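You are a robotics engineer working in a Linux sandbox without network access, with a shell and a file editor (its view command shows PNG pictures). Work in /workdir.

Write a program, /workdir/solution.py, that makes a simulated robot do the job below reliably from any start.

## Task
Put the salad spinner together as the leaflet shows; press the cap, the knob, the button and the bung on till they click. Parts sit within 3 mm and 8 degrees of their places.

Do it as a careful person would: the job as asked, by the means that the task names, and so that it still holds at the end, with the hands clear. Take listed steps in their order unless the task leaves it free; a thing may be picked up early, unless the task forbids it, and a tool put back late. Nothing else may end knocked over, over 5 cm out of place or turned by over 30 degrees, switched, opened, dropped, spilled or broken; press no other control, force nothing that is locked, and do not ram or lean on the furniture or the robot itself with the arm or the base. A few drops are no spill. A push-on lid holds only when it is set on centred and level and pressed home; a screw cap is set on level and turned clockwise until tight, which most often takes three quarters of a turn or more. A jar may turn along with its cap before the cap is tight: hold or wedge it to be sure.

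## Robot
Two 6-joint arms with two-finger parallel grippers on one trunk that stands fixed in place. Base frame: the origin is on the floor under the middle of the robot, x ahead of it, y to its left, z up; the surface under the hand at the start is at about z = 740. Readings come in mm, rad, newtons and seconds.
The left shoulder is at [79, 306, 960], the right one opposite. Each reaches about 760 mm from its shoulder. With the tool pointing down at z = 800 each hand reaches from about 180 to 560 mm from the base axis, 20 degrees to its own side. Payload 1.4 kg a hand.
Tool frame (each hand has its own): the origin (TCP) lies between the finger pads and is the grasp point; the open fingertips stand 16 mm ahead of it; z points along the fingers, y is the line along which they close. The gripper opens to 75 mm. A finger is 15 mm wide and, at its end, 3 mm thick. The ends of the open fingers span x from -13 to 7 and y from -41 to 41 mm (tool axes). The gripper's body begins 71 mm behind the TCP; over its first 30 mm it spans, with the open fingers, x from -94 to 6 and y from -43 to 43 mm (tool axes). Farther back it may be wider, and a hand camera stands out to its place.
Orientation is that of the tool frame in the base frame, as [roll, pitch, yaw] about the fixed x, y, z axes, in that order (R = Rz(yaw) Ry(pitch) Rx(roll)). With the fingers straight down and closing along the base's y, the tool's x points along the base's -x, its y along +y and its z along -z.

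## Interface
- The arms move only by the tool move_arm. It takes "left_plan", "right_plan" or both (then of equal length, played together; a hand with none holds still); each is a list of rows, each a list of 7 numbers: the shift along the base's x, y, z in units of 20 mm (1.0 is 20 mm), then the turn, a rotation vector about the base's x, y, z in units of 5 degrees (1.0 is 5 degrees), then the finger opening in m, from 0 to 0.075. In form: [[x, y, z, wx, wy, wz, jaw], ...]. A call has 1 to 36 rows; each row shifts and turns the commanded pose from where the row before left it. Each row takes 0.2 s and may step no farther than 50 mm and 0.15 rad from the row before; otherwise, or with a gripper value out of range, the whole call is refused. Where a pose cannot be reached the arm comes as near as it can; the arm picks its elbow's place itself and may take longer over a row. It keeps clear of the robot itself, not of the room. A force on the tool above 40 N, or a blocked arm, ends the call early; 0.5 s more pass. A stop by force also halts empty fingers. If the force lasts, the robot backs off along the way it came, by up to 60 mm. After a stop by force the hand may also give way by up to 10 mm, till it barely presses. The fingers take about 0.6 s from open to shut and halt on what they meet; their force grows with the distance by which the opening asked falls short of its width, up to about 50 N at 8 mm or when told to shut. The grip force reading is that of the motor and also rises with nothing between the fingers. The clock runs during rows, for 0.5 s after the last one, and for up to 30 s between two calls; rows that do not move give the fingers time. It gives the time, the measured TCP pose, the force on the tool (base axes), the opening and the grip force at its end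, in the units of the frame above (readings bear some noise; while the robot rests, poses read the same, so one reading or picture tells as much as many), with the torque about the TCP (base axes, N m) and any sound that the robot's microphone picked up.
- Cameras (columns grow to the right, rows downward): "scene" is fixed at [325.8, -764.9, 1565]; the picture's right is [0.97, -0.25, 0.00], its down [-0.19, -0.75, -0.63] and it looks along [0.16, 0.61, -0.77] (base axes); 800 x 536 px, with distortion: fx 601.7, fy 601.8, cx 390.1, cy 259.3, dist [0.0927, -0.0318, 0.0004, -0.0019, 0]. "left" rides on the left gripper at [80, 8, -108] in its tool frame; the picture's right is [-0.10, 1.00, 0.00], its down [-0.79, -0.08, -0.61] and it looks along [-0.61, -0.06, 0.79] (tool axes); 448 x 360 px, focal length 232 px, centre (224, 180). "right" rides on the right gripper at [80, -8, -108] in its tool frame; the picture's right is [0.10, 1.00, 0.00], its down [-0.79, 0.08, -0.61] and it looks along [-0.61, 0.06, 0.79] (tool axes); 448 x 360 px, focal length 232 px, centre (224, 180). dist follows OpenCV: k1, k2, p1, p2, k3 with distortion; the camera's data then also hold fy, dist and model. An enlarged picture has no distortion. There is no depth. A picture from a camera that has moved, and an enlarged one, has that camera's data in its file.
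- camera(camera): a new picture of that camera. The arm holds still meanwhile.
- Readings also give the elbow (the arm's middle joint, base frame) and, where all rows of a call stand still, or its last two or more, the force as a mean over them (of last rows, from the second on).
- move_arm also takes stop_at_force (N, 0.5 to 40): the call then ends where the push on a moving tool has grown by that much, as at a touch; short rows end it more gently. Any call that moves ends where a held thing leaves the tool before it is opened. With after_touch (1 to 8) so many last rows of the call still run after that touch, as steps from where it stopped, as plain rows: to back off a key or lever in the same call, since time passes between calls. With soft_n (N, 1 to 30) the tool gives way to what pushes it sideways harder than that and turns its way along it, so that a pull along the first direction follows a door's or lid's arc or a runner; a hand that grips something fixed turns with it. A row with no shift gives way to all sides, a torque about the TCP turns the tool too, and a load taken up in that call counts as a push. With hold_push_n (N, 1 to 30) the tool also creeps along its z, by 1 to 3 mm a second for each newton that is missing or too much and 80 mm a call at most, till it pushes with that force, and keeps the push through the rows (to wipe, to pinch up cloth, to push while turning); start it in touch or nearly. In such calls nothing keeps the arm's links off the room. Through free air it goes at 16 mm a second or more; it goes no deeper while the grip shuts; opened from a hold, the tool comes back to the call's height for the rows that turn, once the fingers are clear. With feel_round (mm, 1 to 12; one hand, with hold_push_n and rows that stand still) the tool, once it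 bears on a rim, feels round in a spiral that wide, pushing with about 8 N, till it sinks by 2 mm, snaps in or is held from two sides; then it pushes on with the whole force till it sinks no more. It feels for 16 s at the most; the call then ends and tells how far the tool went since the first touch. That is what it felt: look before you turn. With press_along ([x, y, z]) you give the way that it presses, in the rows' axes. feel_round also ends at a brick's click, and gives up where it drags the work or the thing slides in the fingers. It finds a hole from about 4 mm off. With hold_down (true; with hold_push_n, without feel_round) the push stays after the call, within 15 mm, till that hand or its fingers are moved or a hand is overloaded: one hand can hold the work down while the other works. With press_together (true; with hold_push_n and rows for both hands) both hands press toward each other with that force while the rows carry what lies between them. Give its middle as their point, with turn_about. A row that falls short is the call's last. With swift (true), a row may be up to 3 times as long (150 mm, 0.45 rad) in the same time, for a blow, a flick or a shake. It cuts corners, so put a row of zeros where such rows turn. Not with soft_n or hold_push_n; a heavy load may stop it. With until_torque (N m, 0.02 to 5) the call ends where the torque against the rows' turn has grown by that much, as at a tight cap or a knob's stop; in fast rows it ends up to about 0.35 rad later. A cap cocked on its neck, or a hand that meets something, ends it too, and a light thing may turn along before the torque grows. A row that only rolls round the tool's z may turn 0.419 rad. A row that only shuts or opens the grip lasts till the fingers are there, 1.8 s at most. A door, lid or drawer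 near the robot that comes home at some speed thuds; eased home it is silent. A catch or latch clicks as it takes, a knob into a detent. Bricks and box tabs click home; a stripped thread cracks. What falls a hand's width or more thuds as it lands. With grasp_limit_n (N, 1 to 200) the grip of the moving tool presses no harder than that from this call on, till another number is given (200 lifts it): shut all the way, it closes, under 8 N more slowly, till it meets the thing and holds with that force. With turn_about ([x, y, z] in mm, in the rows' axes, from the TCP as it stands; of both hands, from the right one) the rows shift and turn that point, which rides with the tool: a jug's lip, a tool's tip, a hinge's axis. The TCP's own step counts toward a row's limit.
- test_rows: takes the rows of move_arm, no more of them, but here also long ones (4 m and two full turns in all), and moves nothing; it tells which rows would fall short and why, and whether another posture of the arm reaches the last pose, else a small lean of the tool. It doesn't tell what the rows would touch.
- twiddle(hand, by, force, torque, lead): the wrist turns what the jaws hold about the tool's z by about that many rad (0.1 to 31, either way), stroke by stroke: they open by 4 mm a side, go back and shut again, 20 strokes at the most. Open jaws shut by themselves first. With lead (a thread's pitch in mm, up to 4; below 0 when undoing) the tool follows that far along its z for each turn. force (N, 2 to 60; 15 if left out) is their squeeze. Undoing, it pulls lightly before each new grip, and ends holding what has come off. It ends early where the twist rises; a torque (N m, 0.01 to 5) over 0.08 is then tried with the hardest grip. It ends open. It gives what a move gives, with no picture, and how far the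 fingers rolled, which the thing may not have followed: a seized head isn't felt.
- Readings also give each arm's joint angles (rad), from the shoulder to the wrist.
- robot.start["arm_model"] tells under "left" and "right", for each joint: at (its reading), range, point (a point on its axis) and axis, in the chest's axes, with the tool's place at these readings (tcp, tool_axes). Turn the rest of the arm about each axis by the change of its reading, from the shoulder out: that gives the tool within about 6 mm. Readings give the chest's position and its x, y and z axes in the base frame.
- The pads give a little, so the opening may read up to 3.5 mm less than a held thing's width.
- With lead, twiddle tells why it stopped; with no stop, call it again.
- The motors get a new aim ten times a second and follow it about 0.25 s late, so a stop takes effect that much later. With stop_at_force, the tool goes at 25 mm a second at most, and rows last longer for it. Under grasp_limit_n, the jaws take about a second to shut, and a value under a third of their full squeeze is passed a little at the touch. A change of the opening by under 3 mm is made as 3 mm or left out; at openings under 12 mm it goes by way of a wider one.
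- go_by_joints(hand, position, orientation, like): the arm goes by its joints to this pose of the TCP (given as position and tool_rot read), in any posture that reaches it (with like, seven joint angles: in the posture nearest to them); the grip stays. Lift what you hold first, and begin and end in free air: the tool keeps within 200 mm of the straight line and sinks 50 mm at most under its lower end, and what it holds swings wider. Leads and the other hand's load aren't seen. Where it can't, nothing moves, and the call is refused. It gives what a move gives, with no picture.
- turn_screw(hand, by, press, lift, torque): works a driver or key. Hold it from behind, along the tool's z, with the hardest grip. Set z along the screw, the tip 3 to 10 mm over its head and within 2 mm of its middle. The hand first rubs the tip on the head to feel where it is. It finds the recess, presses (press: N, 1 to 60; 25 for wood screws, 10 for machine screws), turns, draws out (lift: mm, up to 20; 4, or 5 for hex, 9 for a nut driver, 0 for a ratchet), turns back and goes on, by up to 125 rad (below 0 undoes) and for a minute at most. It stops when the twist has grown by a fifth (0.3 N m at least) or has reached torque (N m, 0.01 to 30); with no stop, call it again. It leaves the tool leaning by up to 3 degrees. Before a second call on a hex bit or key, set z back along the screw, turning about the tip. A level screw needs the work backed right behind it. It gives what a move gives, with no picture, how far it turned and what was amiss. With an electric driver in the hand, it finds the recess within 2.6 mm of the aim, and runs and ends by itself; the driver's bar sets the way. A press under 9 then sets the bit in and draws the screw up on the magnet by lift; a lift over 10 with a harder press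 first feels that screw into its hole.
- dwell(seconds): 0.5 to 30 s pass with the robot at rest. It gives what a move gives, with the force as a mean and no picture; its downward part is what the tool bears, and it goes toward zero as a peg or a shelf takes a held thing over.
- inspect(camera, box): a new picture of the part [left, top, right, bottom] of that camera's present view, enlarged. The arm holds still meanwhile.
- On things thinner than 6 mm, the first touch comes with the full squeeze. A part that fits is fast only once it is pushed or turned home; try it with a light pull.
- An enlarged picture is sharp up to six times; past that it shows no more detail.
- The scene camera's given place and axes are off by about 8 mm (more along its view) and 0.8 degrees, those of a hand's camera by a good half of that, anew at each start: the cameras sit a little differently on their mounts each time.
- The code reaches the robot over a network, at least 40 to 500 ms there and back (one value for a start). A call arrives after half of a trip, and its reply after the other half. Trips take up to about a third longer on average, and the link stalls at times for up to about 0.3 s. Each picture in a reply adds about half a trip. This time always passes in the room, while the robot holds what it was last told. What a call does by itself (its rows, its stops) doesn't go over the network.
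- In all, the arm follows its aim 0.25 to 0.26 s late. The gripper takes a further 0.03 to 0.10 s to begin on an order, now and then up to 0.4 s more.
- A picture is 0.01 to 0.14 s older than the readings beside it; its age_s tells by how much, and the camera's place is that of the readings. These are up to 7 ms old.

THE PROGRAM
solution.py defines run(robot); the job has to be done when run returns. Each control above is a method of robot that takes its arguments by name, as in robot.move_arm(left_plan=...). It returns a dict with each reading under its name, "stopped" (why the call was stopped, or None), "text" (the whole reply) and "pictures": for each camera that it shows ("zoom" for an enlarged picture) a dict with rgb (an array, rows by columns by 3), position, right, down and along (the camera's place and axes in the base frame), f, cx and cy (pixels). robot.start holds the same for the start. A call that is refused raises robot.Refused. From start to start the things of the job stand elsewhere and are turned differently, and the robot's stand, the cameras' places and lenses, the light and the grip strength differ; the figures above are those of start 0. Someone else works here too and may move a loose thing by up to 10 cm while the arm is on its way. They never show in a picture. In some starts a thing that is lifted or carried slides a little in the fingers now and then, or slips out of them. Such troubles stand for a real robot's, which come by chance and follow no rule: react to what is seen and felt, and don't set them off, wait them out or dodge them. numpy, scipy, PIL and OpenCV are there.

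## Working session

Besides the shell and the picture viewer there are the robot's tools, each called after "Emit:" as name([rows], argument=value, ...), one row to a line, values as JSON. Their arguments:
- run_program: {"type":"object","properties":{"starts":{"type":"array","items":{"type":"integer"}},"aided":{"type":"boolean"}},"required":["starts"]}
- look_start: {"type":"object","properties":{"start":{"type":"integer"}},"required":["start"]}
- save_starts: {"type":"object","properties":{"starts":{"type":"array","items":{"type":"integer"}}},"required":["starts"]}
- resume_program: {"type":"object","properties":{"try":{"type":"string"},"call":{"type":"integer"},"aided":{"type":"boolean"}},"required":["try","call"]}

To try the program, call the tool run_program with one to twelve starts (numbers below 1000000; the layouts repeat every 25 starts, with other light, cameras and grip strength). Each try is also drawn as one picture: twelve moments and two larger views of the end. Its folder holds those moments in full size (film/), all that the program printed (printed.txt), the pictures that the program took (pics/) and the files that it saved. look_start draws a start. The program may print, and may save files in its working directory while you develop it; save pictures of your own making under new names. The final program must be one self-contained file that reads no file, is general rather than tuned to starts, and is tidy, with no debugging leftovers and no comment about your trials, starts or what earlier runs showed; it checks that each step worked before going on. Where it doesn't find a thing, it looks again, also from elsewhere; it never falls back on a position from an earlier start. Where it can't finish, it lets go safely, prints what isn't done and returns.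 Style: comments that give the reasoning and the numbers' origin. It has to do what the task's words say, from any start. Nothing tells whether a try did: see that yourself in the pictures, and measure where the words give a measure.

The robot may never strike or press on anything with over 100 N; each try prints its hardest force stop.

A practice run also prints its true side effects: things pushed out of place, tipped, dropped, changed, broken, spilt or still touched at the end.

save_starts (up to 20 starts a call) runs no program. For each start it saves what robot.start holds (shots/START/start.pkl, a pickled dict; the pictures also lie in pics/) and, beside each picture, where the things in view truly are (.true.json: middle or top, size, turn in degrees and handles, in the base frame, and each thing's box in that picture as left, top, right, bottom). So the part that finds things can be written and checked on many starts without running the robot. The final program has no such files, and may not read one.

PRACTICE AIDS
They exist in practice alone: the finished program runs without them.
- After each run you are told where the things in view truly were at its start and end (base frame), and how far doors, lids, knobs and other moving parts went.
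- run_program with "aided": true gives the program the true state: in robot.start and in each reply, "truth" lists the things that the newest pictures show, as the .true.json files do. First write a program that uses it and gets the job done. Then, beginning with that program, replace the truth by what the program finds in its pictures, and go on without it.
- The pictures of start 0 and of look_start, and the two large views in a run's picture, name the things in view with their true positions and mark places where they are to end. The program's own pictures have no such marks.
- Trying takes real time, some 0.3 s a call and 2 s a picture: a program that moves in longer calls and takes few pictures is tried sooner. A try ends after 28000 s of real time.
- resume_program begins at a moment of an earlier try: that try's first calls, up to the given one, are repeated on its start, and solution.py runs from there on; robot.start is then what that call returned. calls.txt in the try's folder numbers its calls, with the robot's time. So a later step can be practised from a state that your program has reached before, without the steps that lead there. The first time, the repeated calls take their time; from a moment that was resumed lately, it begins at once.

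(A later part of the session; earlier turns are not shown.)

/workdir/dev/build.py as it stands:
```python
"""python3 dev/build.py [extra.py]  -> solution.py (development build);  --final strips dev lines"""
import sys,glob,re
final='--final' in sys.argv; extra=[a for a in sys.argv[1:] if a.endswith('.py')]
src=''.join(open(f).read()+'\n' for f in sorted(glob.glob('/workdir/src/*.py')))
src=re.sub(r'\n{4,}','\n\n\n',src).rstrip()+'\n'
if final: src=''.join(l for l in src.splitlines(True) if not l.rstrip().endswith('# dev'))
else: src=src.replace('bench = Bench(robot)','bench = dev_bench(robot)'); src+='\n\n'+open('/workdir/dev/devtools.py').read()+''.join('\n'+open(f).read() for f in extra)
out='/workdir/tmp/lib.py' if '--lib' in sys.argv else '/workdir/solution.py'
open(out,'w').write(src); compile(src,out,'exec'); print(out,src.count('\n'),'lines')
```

```bash
cd /workdir && cat src/50_planning.py
```

```text
# ======================================================================================
# Choosing grips, postures and paths
# ======================================================================================

TRUNK_X, TRUNK_TOP = 190.0, 975.0  # test_rows finds the robot's own trunk in the way short of these
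SPINS = about(2, np.arange(0, 360, 10) * DEG)
# The least gap of each piece of the hand from other things, and from the table. The farther a
# piece is from the fingertips, the less exactly its place is known.
LEAST_ROOM = np.array([[0.5, 2, 0.5, 2, 3, 3, 3, 3], [0.5] * 8])


def strain(arm, T):
    """The cost of the arm's posture at each tool pose; infinite out of reach."""
    q = arm.joints(T)
    room = np.minimum(q - JOINT_LOW, JOINT_HIGH - q).min(-1)
    cost = 0.06 / (np.maximum(room, 0) + 0.03) + 0.15 * q[..., 5] ** 2 + 0.5 * q[..., 4] ** 2
    return np.where(room > 0.04, cost, np.inf)


def body_points(arm):
    """Points all over a hand and along its forearm."""
    points = [(a + b) / 2 for piece in hand_pieces(round(arm.width))
              for a, b in itertools.combinations_with_replacement(piece.corners, 2)]
    _, _, elbow, wrist, *_ = links_at(arm.side, arm.q)
    # The robot keeps its arms farther apart than their shapes call for.
    star = np.r_[np.eye(3), -np.eye(3)]
    hand = put(arm.pose, points)[:, None] + 22 * star[np.arange(len(points)) % 6, None]
    forearm = np.linspace(elbow[:3, 3], wrist[:3, 3], 8)[:, None] + 65 * star
    return np.r_[hand.reshape(-1, 3), forearm.reshape(-1, 3)]


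class Obstacles:
    """What a hand has to keep clear of: clouds of points, the table with its boards, the trunk."""

    def __init__(self, clouds, boards=None):
        self.points, self.boards = np.vstack([np.zeros((0, 3)), *clouds]), boards

    def floor(self, points):
        z = np.full(len(points), TABLE_Z if self.boards else BOARD_Z)
        for board in self.boards:
            z[np.all(np.abs(put(board, points)[:, :2]) < BOARD_HALF + 2, axis=1)] = BOARD_Z
        return z

    def gaps(self, T, pieces):
        """Each piece's distance from the clouds, and from table and trunk, up to 40 mm."""
        points = (self.points - T[:3, 3]) @ T[:3, :3]
        points = points[np.abs(points - [0, 0, -90]).max(1) < 240]
        gaps = np.full((2, len(pieces)), 40.0)
        for i, piece in enumerate(pieces):
            offset = points - piece.middle
            near = points[np.einsum("ni,ni->n", offset, offset) < (piece.size + 25) ** 2]
            gaps[0, i] = piece.distance(near).min(initial=40)
            if self.boards is not None:
                corners = put(T, piece.corners)
                below = corners[:, 2] - (self.floor(corners) if corners[:, 2].min() < BOARD_Z + 25 else BOARD_Z)
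                trunk = np.maximum(corners[:, 0] - np.interp(corners[:, 2], [800, 880], [TRUNK_X - 30, TRUNK_X]),
                                   corners[:, 2] - TRUNK_TOP)
                gaps[1, i] = min(below.min() - piece.pad, trunk.min(), 40)
        return gaps

    def crowding(self, T, width, lifts=(0,)):
        """The cost of how near the hand comes to things at T and above it; infinite if it touches."""
        gaps = np.full((2, 8), 40.0)
        for lift in lifts:
            gaps = np.minimum(gaps, self.gaps(raised(T, lift), hand_pieces(round(width))))
            if np.any(gaps < LEAST_ROOM):
                return np.inf
        gaps[1, :4] += 5  # the fingertips are meant to come near the table
        blind = self.gaps(T, [SIGHT])[0, 0] < 0
        return 2 * np.exp(-gaps[:, :4] / 2.5).sum() + 2 * np.exp(-gaps[:, 4:] / 6).sum() + 1.5 * blind


class Grip:
    """A way to hold a part: the tool's poses in the part's frame, one for each spin about its axis."""

    def __init__(self, kind, hold, width, cost):
        self.kind, self.holds, self.width, self.cost = kind, SPINS @ hold, width, cost

    def free(self):
        """At which spins the hand stays clear of the part itself, from open to nearly shut."""
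        own, holds = Obstacles([SHAPES[self.kind].cloud]), self.holds[:None if self.kind in LEAFLET_YAW else 1]
        widest = 8 if self.kind in LEAFLET_YAW else LEAST_GAP  # well away from the sockets and pins
        return np.resize([all(own.gaps(hold, hand_pieces(round(self.width + 2 * gap))).min() > least
                              for gap, least in ((widest, 0.4), (2, 0))) for hold in holds], len(SPINS))


LEAST_GAP = 4.5  # between each opened finger and the part
LEAFLET_YAW = {"lid": -90 * DEG, "wheel": -140 * DEG}  # as seen "from above"; both spin freely
# Where a part can be held: (width, least height of the fingertips, top of that stretch, cost),
# and for a pinch on a wall, that wall's radius and flare.
HOLDS = {
    "bowl": [(3, 80, 100, 0, 84.8, 10.8 * DEG)],
    "basket": [(18, 8, 20, 0), (2.2, 60, 78, 3, 73.2, 11.6 * DEG)],
    "plate": [(12, 42, 73, 0)],
    "lid": [(5, 12.5, 22, 0, 50.5, 0)],
    "sun": [(18.8, 12, 19, 0), (22, 2, 10, 2)],
    "planet": [(14, 11.8, 19, 0), (29, 2, 10, 0.7)],
    "wheel": [(24, 27, 37, 0)],
    "collar": [(22, 1.5, 9, 0)],
    "knob": [(22.8, 31, 44, 0)],
    "cap": [(24, 2, 12, 0)],
    "plunger": [(12, 13, 23, 0)],
    "button": [(30, 8, 20, 0)],
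    "bung": [(12.6, 11, 22, 0), (29, 6, 9, 4)],
}


def hand_across(lean, depth):
    """A tool that leans by this much against the z axis, its fingertips at height 0, and the
    axis through the middle of the fingers' lowest `depth` mm."""
    hand = leaning(0, lean) @ pose(-PAD)
    corners = put(hand, [(6, 0, -20), (6, 0, 16)] + [(x, 0, z) for z, x, _ in FINGER[:2]])
    outline = np.linspace(corners[:-1], corners[1:], 60).reshape(-1, 3)
    tip = outline[outline[:, 2] < outline[:, 2].min() + depth / 2]
    return pose(-np.array([(tip[:, 0].min() + tip[:, 0].max()) / 2, 0, tip[:, 2].min()])) @ hand


@functools.cache
def grips_for(kind):
    """The fingers close square to the part's axis and lean by any angle; a lying part can
    also be taken by its two ends."""
    shape, grips = SHAPES[kind], []
    for width, low, top, cost, *wall in HOLDS[kind]:
        holds = []
        for lean in range(-30, 51, 5) if shape.large else range(-45, 66, 5):  # from above, down to the least height
            hand = hand_across(lean * DEG, min(top - low, 11))
            holds += [(lean, 0, pose((0, radius, low)) @ about(0, -flare) @ hand)
                      for radius, flare in ((wall, np.negative(wall)) if wall else [(0, 0)])]
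        if not shape.large:  # from the side or from below, with the pad's own point or a shallower one
            leans = [lean for lean in range(-180, 180, 5) if abs(lean) > 35 and (abs(lean) < 70 or lean % 10 == 0)]
            holds += [(lean, 0.5 + 0.6 * short, raised(leaning(0, lean * DEG), min(low + 6, (low + top) / 2))
                       @ pose(-PAD - UP * short)) for lean in leans for short in (0, 3)]
        grips += [Grip(kind, hold, width, cost + more + 0.5 * min(abs(lean / 45 - 0.3), 1.5) ** 2)
                  for lean, more, hold in holds]
    if not shape.large:
        grips += [Grip(kind, pose(shape.middle) @ about(0, np.pi / 2) @ pose(-PAD - UP * short), shape.height, 2 + 0.6 * short)
                  for short in (0, 3)]
    return grips


class Station:
    """A pose at which a part is picked up or set down, and what each grip costs there.

    The hand has to be able to rise from it by `rise`, and may let go at any of `drops` above it.
    Grips that are like those of the `failed` carries cost more."""

    def __init__(self, T, obstacles, rise=25, drops=(0,), failed=()):
        self.pose, self.obstacles, self.rise, self.drops, self.failed = T, obstacles, rise, drops, failed
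        self.bound, self.cost = functools.cache(self.bound), functools.cache(self.cost)

    def bound(self, arm, grip):
        """The cost of the arm's posture alone, at each spin."""
        tools = self.pose @ grip.holds
        alike = sum((tools * (carry.source.pose @ carry.take))[:, :3, :3].sum((1, 2)) > 1 + 2 * np.cos(25 * DEG)
                    for carry in self.failed if carry.arm is arm)
        return strain(arm, np.array([tools, raised(tools, self.rise)])).max(0) + 2 * alike

    def cost(self, arm, grip):
        """The whole cost at each spin, and the drop that it takes."""
        costs, drops = np.full(len(SPINS), np.inf), np.zeros(len(SPINS))
        for i in np.flatnonzero(np.isfinite(self.bound(arm, grip))):
            for drop in self.drops:
                cost = self.bound(arm, grip)[i] + 0.12 * drop
                if cost < costs[i]:
                    cost += self.obstacles.crowding(self.pose @ grip.holds[i], grip.width + 2 * LEAST_GAP,
                                                    np.linspace(drop, max(self.rise, drop), 3))
                    if cost < costs[i]:
                        costs[i], drops[i] = cost, drop
        return costs, drops


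class Carry:
    """The cheapest way for one hand to take a part from one station to another."""

    def __init__(self, arms, kind, source, target, limit=40.0, yaw=None):
        self.cost, self.arm, self.source, self.target = limit, None, source, target
        options = []
        for arm, grip in itertools.product(arms, grips_for(kind)):
            bound = grip.cost + source.bound(arm, grip).min()
            if bound < limit:
                options.append((bound + target.bound(arm, grip).min(), arm, grip))
        # A part whose yaw shows is turned as the leaflet has it, where that costs little.
        turns = yaw_of(target.pose) + (np.arange(len(SPINS)) - np.arange(len(SPINS))[:, None]) * 10 * DEG
        askew = 0 if yaw is None else 1.5 * np.minimum(np.abs(wrap(turns - yaw)), 2)
        for bound, arm, grip in sorted(options, key=lambda option: option[0]):
            if bound >= self.cost:
                break
            if not grip.free.any():
                continue
            taking = np.where(grip.free, grip.cost + source.cost(arm, grip)[0], np.inf)
            if taking.min() + target.bound(arm, grip).min() < self.cost:
                setting, drops = target.cost(arm, grip)
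                costs = taking[:, None] + setting + askew
                i, j = np.unravel_index(costs.argmin(), costs.shape)
                if costs[i, j] < self.cost:
                    self.cost, self.arm, self.grip, self.drop = costs[i, j], arm, grip, drops[j]
                    self.take, self.leave = grip.holds[i], grip.holds[j]

    def __bool__(self):
        return self.arm is not None


def free_spots(part, obstacles):
    """Level places on and between the boards where the part would stand clear of all else:
    rows of (x, y, z, the room left around it)."""
    corners = np.vstack([put(inverse(board), np.array(BOARD.lines)[:, 0]) for board in obstacles.boards])
    shape, spots = part.shape, []
    foot = norm(shape.cloud[shape.cloud[:, 2] < 9, :2]).max() if shape.large else shape.size
    ring = (foot + 4) * SPINS[::3, :3, 0]
    area = Convex([(x, y, z) for x, y, _ in corners for z in (0, 2000)])  # surely all table
    others = cKDTree(obstacles.points)
    for x, y in itertools.product(*(np.arange(low, high, 15) for low, high in zip(corners.min(0)[:2], corners.max(0)))):
        levels = obstacles.floor(ring + (x, y, 0))
        if np.ptp(levels) == 0 and area.distance(ring + (x, y, 1000)).max() < 0.2 * foot:
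            room = others.query(shape.cloud[::9] + (x, y, levels[0]), distance_upper_bound=70)[0].min()
            spots.append((x, y, levels[0], min(room, 70)))
    return np.array([spot for spot in spots if spot[3] > 8]).reshape(-1, 4)


def rests_for(part, obstacles):
    """A few stations at which the part can be put by to change the grip or the hand."""
    spots, rests = free_spots(part, obstacles), []
    for wanted in (330, 0), (400, 0), (400, 200), (400, -200), (380, 380), (380, -380), (500, 100), (500, -100):
        if not len(spots):
            break
        x, y, z, _ = spots[np.argmin(norm(spots[:, :2] - wanted) - 2.5 * spots[:, 3])]
        spots = spots[norm(spots[:, :2] - (x, y)) > 40]
        rests.append(pose((x, y, z)))
        if not part.shape.large and tilt_of(part.pose) > 55 * DEG:  # it may as well lie, along an arm's reach
            for side, head in itertools.product(ARM_BASE, (1, -1)):
                rests.append(pose((x, y, z + part.shape.radius)) @ about(2, bearing_of(side, (x, y, z)))
                             @ about(1, head * np.pi / 2) @ pose(-part.shape.middle))
    return [Station(T, obstacles) for T in rests]


def plan_carry(arms, part, source, target):
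    """The first carry on the cheapest way between two stations: straight there, or by way of a rest."""
    yaw = LEAFLET_YAW.get(part.kind)
    best = Carry(arms, part.kind, source, target, yaw=yaw)
    total, detour = best.cost, 6  # putting a part by is worth avoiding, but not at any price
    if total > detour + 5:
        for rest in rests_for(part, source.obstacles):
            first = Carry(arms, part.kind, source, rest, total - detour - 2)
            second = first and Carry(arms, part.kind, rest, target, total - detour - first.cost, yaw)
            if second:
                best, total = first, first.cost + second.cost + detour
    best.total = total
    return best


def awkwardness(places, size, obstacles):
    """A rough cost of picking up a part of this size at each place: it may be far off, behind
    something tall, beside another part or on a board's edge."""
    tall, every = (cKDTree(obstacles.points[obstacles.points[:, 2] > z, :2]) for z in (TABLE_Z + 45, 0))
    costs = []
    for base in ARM_BASE.values():
        ways = (base - places)[:, :2]
        # To reach beyond 500 mm the hand has to lean, and lies along 200 mm of the way back to the shoulder.
        room = tall.query(places[:, None, :2] + unit(ways)[:, None] * np.arange(0, 201, 50)[:, None])[0].min(1)
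        barred = np.maximum(110 - room, 0) * np.interp(norm(ways), (480, 600), (0.1, 1))
        costs.append((np.maximum(np.abs(norm(ways) - 430) - 130, 0) + barred) / 10)
    levels = np.array([obstacles.floor(places + (size + 6) * way) for way in SPINS[::4, :3, 0]])
    return np.min(costs, 0) + np.maximum(size + 25 - every.query(places[:, :2])[0], 0) / 4 + np.ptp(levels, axis=0) / 4


def pushing_tools(arm, point):
    """Tool poses in all attitudes that put the shut fingers' middle, 8 mm from their ends, at the point."""
    heading, lean, roll = np.radians(list(itertools.product(range(-60, 61, 15), range(0, 61, 10), range(-110, 111, 22)))).T
    tools = leaning(bearing_of(arm.side, point) + heading, lean) @ about(2, roll)
    tools[:, :3, 3] = point - tools[:, :3, :3] @ [-3, 0, 8]
    return tools


def plan_shove(arms, part, obstacles):
    """How the shut fingers best shove a small part to where it is handier: (arm, tool's start, shift).
    Unlike a grip, that works with the hand rolled any way, its camera clear of the table and the spinner."""
    cloud, size, options = put(part.pose, part.shape.cloud), part.shape.size, []
    own, others, foot = Obstacles([cloud]), cKDTree(obstacles.points), cloud[:, 2].min()
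    tips = np.vstack([piece.corners for piece in hand_pieces(0)[:4:2]])
    present = awkwardness(part.middle[None], size, obstacles)
    for arm in arms:
        tools = pushing_tools(arm, part.middle)
        tools[:, 2, 3] = foot + 3 - (tools[:, 2, :3] @ tips.T).min(1)  # the fingertips pass 3 mm above the ground
        for face in (1, 0, 0), (0, 1, 0.18), (0, -1, 0.18):  # the fingers' front edges and their two backs
            normals = tools[:, :3, :3] @ face
            ways = unit(normals * (1, 1, 0) + 1e-6)
            start = strain(arm, pose(-(size + 10) * ways) @ tools)
            for far in 35, 70:
                worse = awkwardness(part.middle + far * ways, size, obstacles) - present
                costs = np.maximum(start, strain(arm, pose(far * ways) @ tools)) + 5 * normals[:, 2] ** 2 + worse
                options += [(costs[i], arm, tools[i], ways[i], far) for i in
                            np.flatnonzero(np.isfinite(costs) & (worse < 1) & (np.abs(normals[:, 2] + 0.3) < 0.55))]
    best, least = None, np.inf
    for cost, arm, tool, way, far in sorted(options, key=lambda option: option[0]):
        if cost >= least:
            break
        track = cloud[::7] + np.linspace(0.3, 1, 5)[:, None, None] * far * way
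        # It cannot be shoved up onto a board, nor into another thing, nor towards the table's front edge.
        if (obstacles.floor(np.vstack(track)).max() > foot + 3 or others.query(track)[0].min() < 4
                or track[..., 0].min() < min(cloud[:, 0].min(), 330)):
            continue
        start = pose(-8 * way) @ tool
        while min(own.gaps(raised(start, z), hand_pieces(0)).min() for z in (0, 10, 25)) < 4:
            start = pose(-3 * way) @ start
        shift = (tool[:3, 3] - start[:3, 3]) + (far - 0.7 * size) * way
        stops = [pose(share * shift) @ start for share in (0, 0.5, 1)]
        cost += max(strain(arm, T) / 2 + obstacles.crowding(T, 0, (0, 15, 30)) for T in stops)
        if cost < least:
            best, least = (arm, start, shift), cost
    if not best:
        raise Trouble(f"the {part.name} is out of the hands' reach")
    DEV.note("SHOVE", part.name, part.middle, best[0].side, best[2], best[1][:3, 2], best[1][:3, 0], least)  # dev
    return best


def lifted(arm, T, height):
    """The posture with the tool so far above T, or as near to that as the arm gets."""
    return np.clip(arm.joints(raised(T, height), 0.4), JOINT_LOW + 0.04, JOINT_HIGH - 0.04)


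def path_to(arm, goal, obstacles):
    """Joint postures from here to the true tool pose goal: up, across and down, as low as is safe."""
    pieces = hand_pieces(round(arm.width if arm.load else arm.jaw))
    if arm.load:
        pieces = pieces + [Convex(put(arm.load.local, arm.load.shape.cloud[::5]), 2)]

    def gap(T):
        return obstacles.gaps(T, pieces).min()

    def beside(T):
        """A pose near T from which the hand can rise freely, in case something overhangs it."""
        def room(T):
            return min(gap(arm.truly(lifted(arm, T, z))) for z in range(0, 130, 25))
        shifts = [0 * UP, *(far * way for far in (15, 30, 55) for way in SPINS[::4, :3, 0])]
        return pose(max(shifts, key=lambda shift: min(room(pose(shift) @ T), 12) - norm(shift) / 15)) @ T

    options, least = [], min(0, gap(arm.pose) - 1)
    for sidestep in False, True:
        if max((gap for _, gap, _ in options), default=-np.inf) > min(6, gap(arm.pose) - 1, gap(goal) - 1):
            break
        ends = [beside(T) if sidestep else T for T in (arm.pose, goal)]
        lowest = min(arm.pose[2, 3], goal[2, 3])
        for height in [0] + [z for z in (830, 870, 910, 950, 990, 1040, 1100) if z > lowest]:
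            first, last = ([lifted(arm, T, z) for z in (0, height - T[2, 3])[not sidestep:] if z >= 0] for T in ends)
            path = np.vstack([np.linspace(a, b, int(np.abs(b - a).max() / 0.05) + 2)[1:]
                              for a, b in itertools.pairwise([arm.q, *first, *last[::-1], arm.joints(goal)])])
            poses = np.array([arm.pose] + [arm.truly(q) for q in path])
            lengths, gaps = norm(np.diff(poses[:, :3, 3], axis=0)), np.array([gap(T) for T in poses[1:]])
            if gaps.min() > least:
                options.append(((lengths + 2) @ (1 + 40 * np.exp(-gaps / 7)), gaps.min(), path))
                if gaps.min() > 25:
                    break
    if not options:
        raise Trouble(f"the {arm.side} hand has no free way there")
    return min(options, key=lambda option: option[0])[2]


def viewpoints(arm, points, obstacles, hidden_from, dip, besides):
    """The best few tool poses from which the arm's camera sees these points, looking down by about
    `dip` and across the lines of sight `besides`; hidden_from(eye, points) tells which are covered."""
    middle, mount = points.mean(0), arm.camera.local[:3, 3]
    way = bearing_of(arm.side, middle)
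    # The lines of sight pass over or between the open fingers.
    heading, lean, up, aside, far = np.array(list(itertools.product(
        range(-75, 76, 25), range(0, 80, 13), (18, 33), (-20, 0, 20), (210, 280, 360, 460)))).T
    tools = leaning(way + heading * DEG, lean * DEG)
    rays = (tools @ about(1, -up * DEG) @ about(0, aside * DEG))[:, :3, 2]
    eyes = middle - far[:, None] * rays
    tools[:, :3, 3] = eyes - tools[:, :3, :3] @ mount
    alike = np.max([np.abs(rays @ other) for other in besides] + [0 * far], axis=0)
    bounds = strain(arm, tools) + far / 200 + 4 * alike ** 2 + 8 * (rays[:, 2] + np.sin(dip)) ** 2
    bounds[tools[:, 2, 3] < TABLE_Z + 70] = np.inf
    found = []
    for i in np.argsort(bounds)[:250]:
        if bounds[i] > (found[5][0] if len(found) > 5 else 12):
            break
        gap = obstacles.gaps(tools[i], hand_pieces(75)).min()
        if gap > 20:
            found = sorted(found + [(bounds[i] + (40 - gap) / 15 + 7 * hidden_from(eyes[i], points).mean(), i)])
    return [tools[i] for _, i in found[:6]]
```

```bash
cd /workdir && cat src/70_finding.py
```

```text
# ======================================================================================
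# Finding the boards and the parts: colour gives a clue, outline and edges give the pose
# ======================================================================================

COLOURS = {"bowl": "white", "lid": "white", "plate": "white", "basket": "green", "wheel": "green",
           "knob": "red", "button": "blue", "planet": "orange", "sun": "yellow", "bung": "yellow",
           "cap": "white", "collar": "grey", "plunger": "black"}
DULL = "white", "grey", "black"  # the hands and the other parts show these too
CELL = 2.0  # mm to a cell of the table's map
MAP = np.moveaxis(np.mgrid[200:800:CELL, -800:800:CELL, 0:1][..., 0], 0, -1)  # all that is in reach


def ramp(x, low, high):
    return np.clip((x - low) / (high - low), 0, 1)


@functools.lru_cache(3)
def colours_in(view):
    """For each colour, how far each pixel has it. Tints are logarithms of ratios, which shade
    changes little, and are taken against the wood, which cancels the camera's cast."""
    red, green, blue = np.log(cv2.GaussianBlur(view.rgb.astype(np.float32), (0, 0), 0.7) + 10).transpose(2, 0, 1)
    tints = np.dstack([red - green, green - blue, green])
    wood = np.all(np.abs(tints - (0.22, 0.46, 5)) < (0.14, 0.16, 1), axis=2)
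    wood = np.median(tints[wood], axis=0) if wood.mean() > 0.05 else (0.22, 0.44, np.median(green))
    redder, yellower, lighter = (tints - np.float32(wood)).transpose(2, 0, 1)
    neutral = 1 - ramp(np.abs(redder - 0.55 * yellower), 0.12, 0.25)
    crimson = ramp(0.45 * redder - yellower, 0.17, 0.32)
    return {
        "green": ramp(-redder, 0.15, 0.35) * ramp(yellower, -0.25, -0.1),
        "yellow": ramp(yellower - 2 * redder, 0.12, 0.35) * ramp(redder, -0.15, -0.05),
        "orange": ramp(redder - 0.5 * np.clip(yellower, 0, 0.35), 0.08, 0.18) * (1 - crimson),
        "red": ramp(redder, 0.2, 0.4) * crimson,
        "blue": ramp(-yellower, 0.42, 0.6),
        "white": ramp(-yellower, 0.05, 0.18) * ramp(yellower, -0.55, -0.42) * ramp(lighter, -0.9, -0.5) * neutral,
        "grey": ramp(-yellower - 0.12 * lighter, 0.08, 0.2) * ramp(yellower, -0.55, -0.42) * neutral,
        "black": ramp(-lighter - 2 * yellower, 1.0, 1.5) * ramp(yellower, -0.55, -0.42),
        "wood": ramp(yellower, -0.2, -0.12) * ramp(-yellower, -0.4, -0.25) * neutral,
        "board": lighter - 2 * redder,  # the boards are paler than the table
    }


def paint(canvas, pixels):
    cv2.fillConvexPoly(canvas, cv2.convexHull(np.int32(pixels * 16)), 1, cv2.LINE_8, 4)


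def unexplained(bench, view, colour):
    """Which pixels are not accounted for by known things that may show this colour."""
    things = [(part.pose, part.shape.hulls) for part in bench.parts
              if part.known and (colour in DULL or COLOURS[part.kind] == colour)]
    if colour in DULL:
        for arm in bench.arms:
            own = view.camera is arm.camera
            things.append((arm.pose, [piece.corners for piece in hand_pieces(round(arm.width))[:5 if own else None]]))
            things += [(T, [ARM_LINK.corners]) for T in links_at(arm.side, arm.q)[1:3] if not own]
    covered, back = np.zeros(view.rgb.shape[:2], np.uint8), inverse(view.camera.pose)
    for T, hulls in things:
        for hull in hulls:
            points = put(back @ T, hull)
            if points[:, 2].min() > 5:
                u = view.pixels(points)
                paint(covered, (u[:, None] + 2.5 * view.f / points[:, 2:, None] * SPINS[::6, :2, 0]).reshape(-1, 2))
    return np.float32(1 - covered)


def mapped(view, image, height):
    """The image laid out on the table's map, as if all in it were at this height."""
    back = inverse(view.camera.pose)
    K = np.array([[view.f, 0, view.centre[0]], [0, view.f, view.centre[1]], [0, 0, 1]])
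    H = np.c_[CELL * back[:3, 1], CELL * back[:3, 0], put(back, MAP[0, 0] + UP * height)]
    ahead = put(back, MAP + UP * height)[..., 2] > 20
    return cv2.warpPerspective(image, K @ H, MAP.shape[1::-1], flags=cv2.INTER_LINEAR | cv2.WARP_INVERSE_MAP) * ahead


def clues(bench, view, kind):
    """The points where a patch of the part's colour and size stands out, the likeliest first."""
    shape, colour = SHAPES[kind], COLOURS[kind]
    height, cells = BOARD_Z + shape.height / 2, shape.size / CELL
    free, tints = unexplained(bench, view, colour), colours_in(view)
    # The leaflet's drawings and the cloths have the colours too, but neither wood nor parts around them.
    ground = np.maximum(tints["wood"], 1 - unexplained(bench, view, "white"))
    patch, ground, valid = (mapped(view, image * free, height) for image in (tints[colour], ground, 1))
    inner, outer, ground, around = (cv2.GaussianBlur(image, (0, 0), share * cells) for image, share in
                                    ((patch, 0.45), (patch, 1.2), (ground, 1.2), (valid, 1.2)))
    score = (inner - outer / (around + 0.1)) * ramp(ground / (around + 0.01), 0.25, 0.55) * bench.in_area(MAP)
    peaks = (score > 0.13) & (score == cv2.dilate(score, np.ones((int(2 * cells) | 1,) * 2, np.uint8)))
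    return (MAP[peaks] + UP * height)[np.argsort(-score[peaks])]


def resting_tilts(kind):
    """The tilts at which a part can rest on level ground; a large one is taken to stand upright."""
    return np.radians([0] if SHAPES[kind].large else [0, *LYING.get(kind, [90]), 180])


def leaning_attitudes():
    """Against an edge or another thing, a part may rest any way: axes all round, 16 degrees apart."""
    n = np.arange(150) + 0.5
    return about(2, n * np.pi * (3 - np.sqrt(5))) @ about(1, np.arccos(1 - n / 75))


def best_spins(view, shape, T):
    """The three turns of T about its axis that lay the shape's edges on most contrast."""
    def contrast(T):
        M = inverse(view.camera.pose) @ T
        points = put(M, shape.edges(inverse(M)[:3, 3], 3)[0])
        u = np.int32(view.pixels(points[view.shows(points)]) + 0.5)
        return view.contrast[u[:, 1], u[:, 0]].sum() / len(points)
    return sorted(T @ SPINS, key=contrast)[:-4:-1]


class Sighting:
    """The likeliest pose of a part of this kind near a clue. `score` tells whether there is such a
    part at all; `rank` compares it with other poses and kinds."""

    def __init__(self, bench, view, kind, point):
        self.view, self.kind, self.shape = view, kind, SHAPES[kind]
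        self.rank, self.score, self.pose = 0.0, 0.0, None
        self.eye, self.back, self.hidden = view.camera.pose, inverse(view.camera.pose), bench.cover(view.camera)
        centre = put(self.back, point)
        # Cut off by the picture's border, a sheet of paper may look like a small part.
        if not view.shows(centre, 0 if self.shape.large else 1.2 * self.shape.size * view.f / max(centre[2], 20)):
            return
        # The outlines are compared on a small canvas, with 20 pixels to the part's size.
        self.scale, self.origin = 20 / self.shape.size * centre[2] / view.f, view.pixels(centre)
        free, colour = unexplained(bench, view, COLOURS[kind]), colours_in(view)[COLOURS[kind]]
        warp = np.c_[np.eye(2) * self.scale, 56 - self.origin * self.scale]
        self.free, self.colour = (cv2.warpAffine(cv2.GaussianBlur(image, (0, 0), 0.4 / self.scale), warp, (113, 113))
                                  for image in (free, free * colour))
        # The part's middle is on the line of sight, where that passes half its height above the ground.
        line = self.behind(self.origin, np.arange(900, TABLE_Z, -1.0))
        ground = bench.obstacles(bench.parts).floor(line) if self.shape.large else bench.ground(line)
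        self.ground = TABLE_Z if kind == "bowl" else ground[np.argmax(line[:, 2] - self.shape.middle[2] <= ground)]
        if self.shape.large:
            tried = self.likeliest(np.eye(4)[None], 1)
            if tried and kind in LEAFLET_YAW:  # only the edges tell the yaw
                tried = best_spins(view, self.shape, self.judge(tried[0])[2])
        else:
            lying = np.vstack([SPINS @ about(1, tilt) for tilt in resting_tilts(kind)[1:-1]])
            tried = (self.likeliest(about(1, [0, np.pi]), 2) + self.likeliest(lying, 4)
                     + self.likeliest(leaning_attitudes(), 5))
        if tried:
            best = max(map(self.judge, tried), key=lambda verdict: verdict[0])
            if not self.shape.large and kind not in REVERSIBLE:
                best = max(best, self.judge(best[2] @ self.shape.flip), key=lambda verdict: verdict[0])
            self.rank, self.score, self.pose = best

    @property
    def sure(self):
        """Outline and edges each score 1 at the most. Nothing else comes near a large part, though its
        own shadow takes some of its outline. A stain or a drawing may score 1.3 as a small part, and
        printed lines even more as a dull ring that is seen edge-on, which is a mere rectangle."""
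        if self.score < 1.4 or self.shape.large:
            return self.shape.large and self.score > 1.2
        edge_on = abs(unit(self.pose[:3, 3] - self.eye[:3, 3]) @ self.pose[:3, 2]) < 0.25
        return self.rank > (2.9 if edge_on and self.kind in ("cap", "collar") else 1.9)

    def likeliest(self, attitudes, count):
        """The poses in these attitudes that look most like the picture at a glance, no two alike."""
        guesses, chosen = [], []
        for R in attitudes[attitudes[:, 2, 2] > (-0.1 if self.kind in REVERSIBLE else -2), :3, :3]:
            overlap, shift = self.overlap(self.resting(R, self.origin), 20)
            if overlap > 0.3:
                T = self.resting(R, self.origin + shift / self.scale)
                guesses.append((overlap + self.glance(T), T))
        for _, T in sorted(guesses, key=lambda guess: -guess[0]):
            if all(T[:3, 2] @ other[:3, 2] < np.cos(20 * DEG) for other in chosen):
                chosen.append(T)
        return chosen[:count]

    def glance(self, T):
        """How well the edges at T run along those of the picture, blurred till a gear's teeth merge."""
        M = self.back @ T
        points, tangents, _ = self.shape.edges(inverse(M)[:3, 3], self.shape.size / 8)
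        u, ahead = (self.view.pixels(put(M, at)) for at in (points, points + tangents))
        return self.view.agreement(u[None], unit(ahead - u)[:, ::-1] * [1, -1], 1.2 / self.scale)[0]

    def judge(self, T):
        """Fits the part's edges from this guess; gives the rank, the score and the pose."""
        steady = np.abs(tilt_of(T) - resting_tilts(self.kind)).min() < 1.5 * DEG
        tilt, aside = 3 if self.shape.large else 0.7 if steady else 10, 0.2 * self.shape.size
        A = both(self.back[:3, :3]) @ lever(-T[:3, :3] @ self.shape.middle)
        fit = Fit(self.view, self.shape, self.back @ T, A @ np.diag(spread((aside, aside, 5), (tilt, tilt, 8)) ** 2) @ A.T,
                  lambda points: self.hidden(self.eye[:3, 3], put(self.eye, points)), starts=1)
        T = self.eye @ fit.pose
        score = fit.match * (fit.count >= 14) + self.overlap(T, 1)[0] + 0.05 * steady
        # An upright cap's edges are all there in the picture of one that is upside down, so a pose
        # also gains by the length of the edges that it explains.
        explained = (fit.match - 0.45) * fit.length / (2 * np.pi * self.shape.size)
        rank = score + explained + self.glance(T) / 2 + 0.15 * steady
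        DEV.hyp(self.kind, T, fit, score, rank)  # dev
        return rank, score, T

    def behind(self, pixel, heights):
        """The points at these heights on the pixel's line of sight."""
        ray = self.eye[:3, :3] @ np.r_[(pixel - self.view.centre) / self.view.f, 1]
        return self.eye[:3, 3] + np.multiply.outer(heights - self.eye[2, 3], ray / ray[2])

    def resting(self, R, pixel):
        """The pose in this attitude that rests on the ground with its middle behind the pixel."""
        low = ((self.shape.cloud - self.shape.middle) @ R[2]).min()
        return pose(self.behind(pixel, self.ground - low) - R @ self.shape.middle, R)

    def overlap(self, T, slack):
        """How well the outline at T covers the colour and no more, at its best shift."""
        inside = np.zeros((113 - 2 * slack,) * 2, np.uint8)
        for hull in self.shape.hulls:
            paint(inside, (self.view.pixels(put(self.back @ T, hull)) - self.origin) * self.scale + 56 - slack)
        rim = cv2.dilate(inside, cv2.getStructuringElement(cv2.MORPH_ELLIPSE, (13, 13))) - inside
        covered, seen, spilt = (cv2.matchTemplate(image, np.float32(mask), cv2.TM_CCORR) for image, mask in
                                ((self.colour, inside), (self.free, inside), (self.colour, rim)))
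        share = covered / (np.maximum(seen, 0.7 * inside.sum()) + spilt + 1)
        _, best, _, at = cv2.minMaxLoc(share)
        return best, np.array(at) - slack


def settle(bench, part):
    """Learns from the part's lying on something: how high it is, and at which tilt it rests."""
    T, J = part.frame()
    points, large = put(T, part.shape.cloud), part.shape.large
    foot = points[points[:, 2] < points[:, 2].min() + (4 if large else 9)]
    foot = (foot[::3, None] + 3 * SPINS[::9, :3, 0]).reshape(-1, 3)
    under = bench.obstacles(bench.parts).floor(foot) if large else bench.ground(foot + 7 * UP)
    under = np.array([TABLE_Z]) if part.kind == "bowl" else under
    flat = np.ptp(under) < 0.5
    # Across an edge a part may rest at any tilt; if it looks steady all the same, it is on the
    # upper or the lower side, whichever has most of its foot.
    rest, hinge = min(resting_tilts(part.kind), key=lambda tilt: abs(tilt - tilt_of(T))), unit(np.cross(UP, T[:3, 2]))
    info, turn = np.zeros((6, 6)), (rest - tilt_of(T)) * hinge
    if norm(turn) < (10 if flat else 3.5) * DEG:
        sure = flat or large and np.mean(under == under.max()) > 0.7
        level = np.sin(rest) < 0.1
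        info[2, 2] = (3.5 if not sure else 0.3 if level else 0.7) ** -2
        info[3:, 3:] = (np.diag([1, 1, 0]) if level else np.outer(hinge, hinge)) / (DEG * (0.15 if sure and level else 1.5)) ** 2
        ground = np.median(under)
    else:
        info[2, 2], ground, turn = (1.5 + np.ptp(under) / 2) ** -2, under.mean(), 0 * turn
        part.doubt(spread(1, 2 if large else 4))  # one view may mistake a tilt
    J = lever(part.middle - T[:3, 3]) @ J
    sink = part.middle[2] + ((points - part.middle) @ rotation(turn)[2]).min() - ground
    if sink < 5 + 3 * np.sqrt(J[2] @ bench.belief.cov @ J[2]):  # else it hangs on a pin, or lies on another part
        bench.belief.learn(J, info, info @ np.r_[0, 0, -sink, turn])


def spot(bench, view, parts):
    """Looks for these parts in a view, and takes an enlarged picture of each clue."""
    for kind in COLOURS:
        if not any(part.kind == kind and not part.known for part in parts):
            continue
        for point in clues(bench, view, kind)[:6]:
            large = SHAPES[kind].large
            # Parts of one colour are told apart by their shapes.
            rivals = {part.kind: part for part in parts if not part.known and part.shape.large == large
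                      and (COLOURS[part.kind] == COLOURS[kind] or {COLOURS[part.kind], COLOURS[kind]} <= set(DULL))}
            if kind not in rivals:
                break
            close = bench.shoot(view.camera, point, SHAPES[kind].size + 25)
            best = max((Sighting(bench, close, rival, point) for rival in rivals), key=lambda sighting: sighting.rank)
            DEV.sighted(bench, close, kind, point, best)  # dev
            if best.sure:
                part = rivals[best.kind]
                part.reset(best.pose, spread(30, 8))
                part.known = bench.measure(close, part)
                if part.known and (part.kind == "bowl" or bench.boards[0].known):
                    settle(bench, part)


def board_slopes(bench, view):
    """How the wood gets paler along x and along y of the map; last, where the view shows that."""
    free = unexplained(bench, view, "white") * colours_in(view)["wood"]
    shade = cv2.GaussianBlur(mapped(view, colours_in(view)["board"], BOARD_Z), (0, 0), 1.2)
    valid = cv2.erode(mapped(view, free, BOARD_Z), np.ones((3, 3)))
    return np.array([np.tanh(cv2.Sobel(shade, -1, i, 1 - i) / 0.25) * valid for i in (0, 1)] + [valid])


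def find_boards(bench, slopes):
    """One board lies to either side of the bowl; each is paler than the table along its four edges."""
    offsets = MAP - bench.part("bowl").pose[:3, 3]
    for board, side in zip(bench.boards, (1, -1)):
        options = []
        for turn in about(2, np.arange(-8, 9, 1.0) * DEG):
            shape = np.zeros((241, 241), np.uint8)
            paint(shape, put(turn, np.array(BOARD.lines)[:, 0])[:, 1::-1] / CELL + 120)
            score = sum(cv2.filter2D(slopes[i] / (slopes[2] + 0.5), -1, cv2.Sobel(np.float32(shape), -1, i, 1 - i) / 8,
                                     borderType=cv2.BORDER_CONSTANT) for i in (0, 1))
            # The bowl stands on the table, so the board begins beyond its foot.
            score[(side * offsets[..., 1] < BOARD_HALF[1] + 55) | (norm(offsets[..., :2]) > 480)] = 0
            options.append((score.max(), len(options), pose(MAP.reshape(-1, 3)[score.argmax()] + UP * BOARD_Z) @ turn))
        DEV.note("board", max(options)[0] * CELL / (4 * BOARD_HALF.sum()), max(options)[2][:3, 3])  # dev
        board.reset(max(options)[2], spread((3, 3, 0.1), (0.05, 0.05, 0.8)))
        board.known = True
```

```bash
cd /workdir && grep -H "TROUBLE" runs/0[23]*/log.txt | sed -E 's/runs\/([0-9]+_start[0-9]+)\/log.txt:\[[^]]*\] TROUBLE/\1/' | awk '$1>="024"' | cut -c1-110 | head -70; cat dev/drop.py
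```

```text
027_start78 the planet is not between the fingers
027_start78 the knob is not where it was
027_start83 the left hand has no free way there
027_start83 the left hand has no free way there
027_start83 the left hand has no free way there
027_start83 the left hand has no free way there
027_start83 the left hand has no free way there
027_start83 the left hand has no free way there
027_start85 the right hand has no free way there
027_start85 the collar slipped out of the fingers
027_start85 the bung slipped out of the fingers
027_start85 the left arm was stopped: out of reach
027_start91 the wheel or its place is not to be seen
027_start91 the knob is not where it was
027_start91 no grip takes the knob to its place
027_start91 no grip takes the knob to its place
027_start91 no grip takes the knob to its place
027_start91 no grip takes the knob to its place
027_start91 no grip takes the knob to its place
027_start94 the bowl is not to be seen
027_start94 no grip takes the knob to its place
027_start94 no grip takes the knob to its place
027_start94 no grip takes the knob to its place
027_start94 no grip takes the knob to its place
027_start94 no grip takes the knob to its place
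027_start94 no grip takes the knob to its place
027_start98 the lid slipped out of the fingers
027_start98 the sun has to be gripped anew
028_start101 the wheel slipped out of the fingers
028_start104 the knob lies otherwise than it seemed, and needs another grip
028_start106 the basket slipped out of the fingers
028_start106 the plate has not come to rest in its place
028_start106 the collar is not where it was
028_start106 the knob slipped out of the fingers
028_start106 the left arm was stopped: stopped in row 7 (left hand): the force on the tool passed its limit at
028_start106 the bung slipped out of the fingers
028_start111 the planet lies otherwise than it seemed, and needs another grip
028_start111 the fingers did not get the planet
028_start111 the planet is not where it was
028_start114 the knob lies otherwise than it seemed, and needs another grip
028_start117 the fingers did not get the planet
028_start117 the fingers did not get the planet
028_start117 the fingers did not get the planet
028_start117 the planet is not where it was
028_start117 the knob does not go onto its place
028_start124 the lid has not come to rest in its place
028_start124 the knob lies otherwise than it seemed, and needs another grip
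028_start124 the knob is not between the fingers
028_start124 the button slipped out of the fingers
028_start124 the button does not go onto its place
028_start124 the button does not go onto its place
028_start124 the button does not go onto its place
028_start124 the button does not go onto its place
028_start124 the button does not go onto its place
029_start2 the planet is not between the fingers
029_start2 the right arm cannot go that way
029_start2 the collar lies otherwise than it seemed, and needs another grip
029_start2 the button is not where it was
029_start2 the collar is not between the fingers
029_start9 the planet is not where it was
029_start9 the plunger is not where it was
029_start9 the left hand has no free way there
029_start9 the cap is not where it was
029_start9 the left hand has no free way there
029_start9 the left hand has no free way there
032_start127 the plate has not come to rest in its place
032_start127 the lid or its place is not to be seen
032_start127 the lid has to be gripped anew
032_start127 the lid has to be gripped anew
032_start127 the lid has to be gripped anew
"""data: small parts dropped in random attitudes, seen from several places, with the truth"""
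def record(b,view,t):
    os.makedirs('rec',exist_ok=True)
    with open(f'rec/{DEV.n:04d}.pkl','wb') as f:
        p=_P(f); p.robot=b.robot; p.dump((b,view.camera,view.pic,t))
def run(robot):
    bench=Bench(robot); survey(bench)
    rng=np.random.default_rng(int(abs(robot.start['left_position'][1]*10)))
    small=[p for p in bench.parts if not p.shape.large]
    for rnd in range(4):
        for part in small:
            carry=None
            try:
                if not part.known: continue
                ob=bench.obstacles([part]); st=Station(part.pose,ob); carry=Carry(bench.arms,part.kind,st,st)
                if not carry: DEV.note('NOGRIP',part.kind,part.middle); continue
                carry.total=0; DEV.planned(part,carry,st)
                take(bench,part,carry); arm=carry.arm
                sp=free_spots(part,bench.obstacles([part])); r=norm(sp[:,:2]-ARM_BASE[arm.side][:2])
                sp=sp[(sp[:,3]>25)&(r<520)&(r>300)&(sp[:,0]>360)]
                for k in range(300):
                    at=sp[rng.integers(len(sp)),:3]; way=np.arctan2(*(at-ARM_BASE[arm.side])[1::-1])
                    T=leaning(way+rng.uniform(-1,1),rng.uniform(-.3,1.1))@about(2,rng.uniform(-1.9,1.9)); T[:3,3]=at+UP*rng.uniform(50,90)
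                    want=tilt_of(T@part.local)/DEG
                    if np.isfinite(strain(arm,T)) and bench.obstacles([part]).gaps(T,hand_pieces(75)).min()>12 and want>70-k/3: break
                else: T=raised(arm.pose,40)
                bench.travel(arm,T); arm.load=None; part.lose(); bench.set_jaw(arm,75); bench.lift(arm,40)
                search(bench,[part])
            except Trouble as e:
                DEV.note('TROUBLE',e)
                with contextlib.suppress(Trouble): free_hands(bench,carry)
        for arm in bench.arms: bench.park(arm)
        bench.take_bearings(bench.shoot(bench.scene))
        truth=[t for t in DEV.newest if t['name'] in TRUE and TRUE[t['name']] in SHAPES and not SHAPES[TRUE[t['name']]].large]
        for t in truth:
            k=TRUE[t['name']]; c=np.array(t['centre'],float)
            near=[p for p in small if p.known and norm(p.middle-c)<25]
            DEV.note('TRUTH',k,c,t['tilt'],'BELIEF',*[f'{p.kind}{p.middle.round()}t{tilt_of(p.pose)/DEG:.0f}' for p in near])
            if c[2]>700: record(bench,bench.shoot(bench.scene,c,SHAPES[k].size+25),t)
        for t in truth:
            k=TRUE[t['name']]; c=np.array(t['centre'],float)
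            if c[2]<700 or not t['tilt'] and rng.random()<.6: continue
            arm=min(bench.arms,key=lambda a:norm(c-ARM_BASE[a.side])); besides=[]
            bench.park(bench.other(arm))
            for dip in 65,45:
                if bench.bring_camera(arm,c+SHAPES[k].size*np.r_[np.eye(3),-np.eye(3)]*.5+UP*12,dip*DEG,None,besides):
                    besides=[unit(c-arm.camera.pose[:3,3])]
                    record(bench,bench.shoot(arm.camera,c,SHAPES[k].size+25),t)
    DEV.flush()
```

```bash
cd /workdir && python3 dev/build.py --final --lib && awk 'length>120 {print FILENAME": "FNR": "length}' tmp/lib.py | wc -l && awk 'length>120 {print FNR": "$0}' tmp/lib.py; cat dev/ed.py; grep -n "Refused" src/*.py dev/devtools.py
```

```text
/workdir/tmp/lib.py 2597 lines
7
366: SIGHT = Convex([(x, y, z) for x, z, r in ((70, -90, 3), (14, -8, 7)) for y in (-r, r) for x in (x - r, x + r)])  # camera to pads
967:         grips += [Grip(kind, pose(shape.middle) @ about(0, np.pi / 2) @ pose(-PAD - UP * short), shape.height, 2 + 0.6 * short)
1099:     heading, lean, roll = np.radians(list(itertools.product(range(-60, 61, 15), range(0, 61, 10), range(-110, 111, 22)))).T
1667:         fit = Fit(self.view, self.shape, self.back @ T, A @ np.diag(spread((aside, aside, 5), (tilt, tilt, 8)) ** 2) @ A.T,
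1717:         info[3:, 3:] = (np.diag([1, 1, 0]) if level else np.outer(hinge, hinge)) / (DEG * (0.15 if sure and level else 1.5)) ** 2
2270:                     obstacles.gaps(tool, hand_pieces(round(opening))).min() > (0.5 if height < self.seat.drops[-1] else -0.5)
2394:                 part.reset(pose(play) @ seat.offset @ about(2, yaw_of(part.local)), spread(0.35, (0.5, 0.5, 1)), seat.guide)
def edit(p,*pairs):
    p='/workdir/src/'+p if '/' not in p else p
    s=open(p).read()
    for a,b in pairs:
        if isinstance(a,tuple): a=s[s.index(a[0]):s.index(a[1],s.index(a[0]))] if a[1] else s[s.index(a[0]):]
        assert s.count(a)==1,(p,a,s.count(a)); s=s.replace(a,b)
    open(p,'w').write(s)
src/90_job.py:120:        except (Trouble, bench.robot.Refused, np.linalg.LinAlgError) as trouble:
src/90_job.py:174:    except (Trouble, robot.Refused) as trouble:
```

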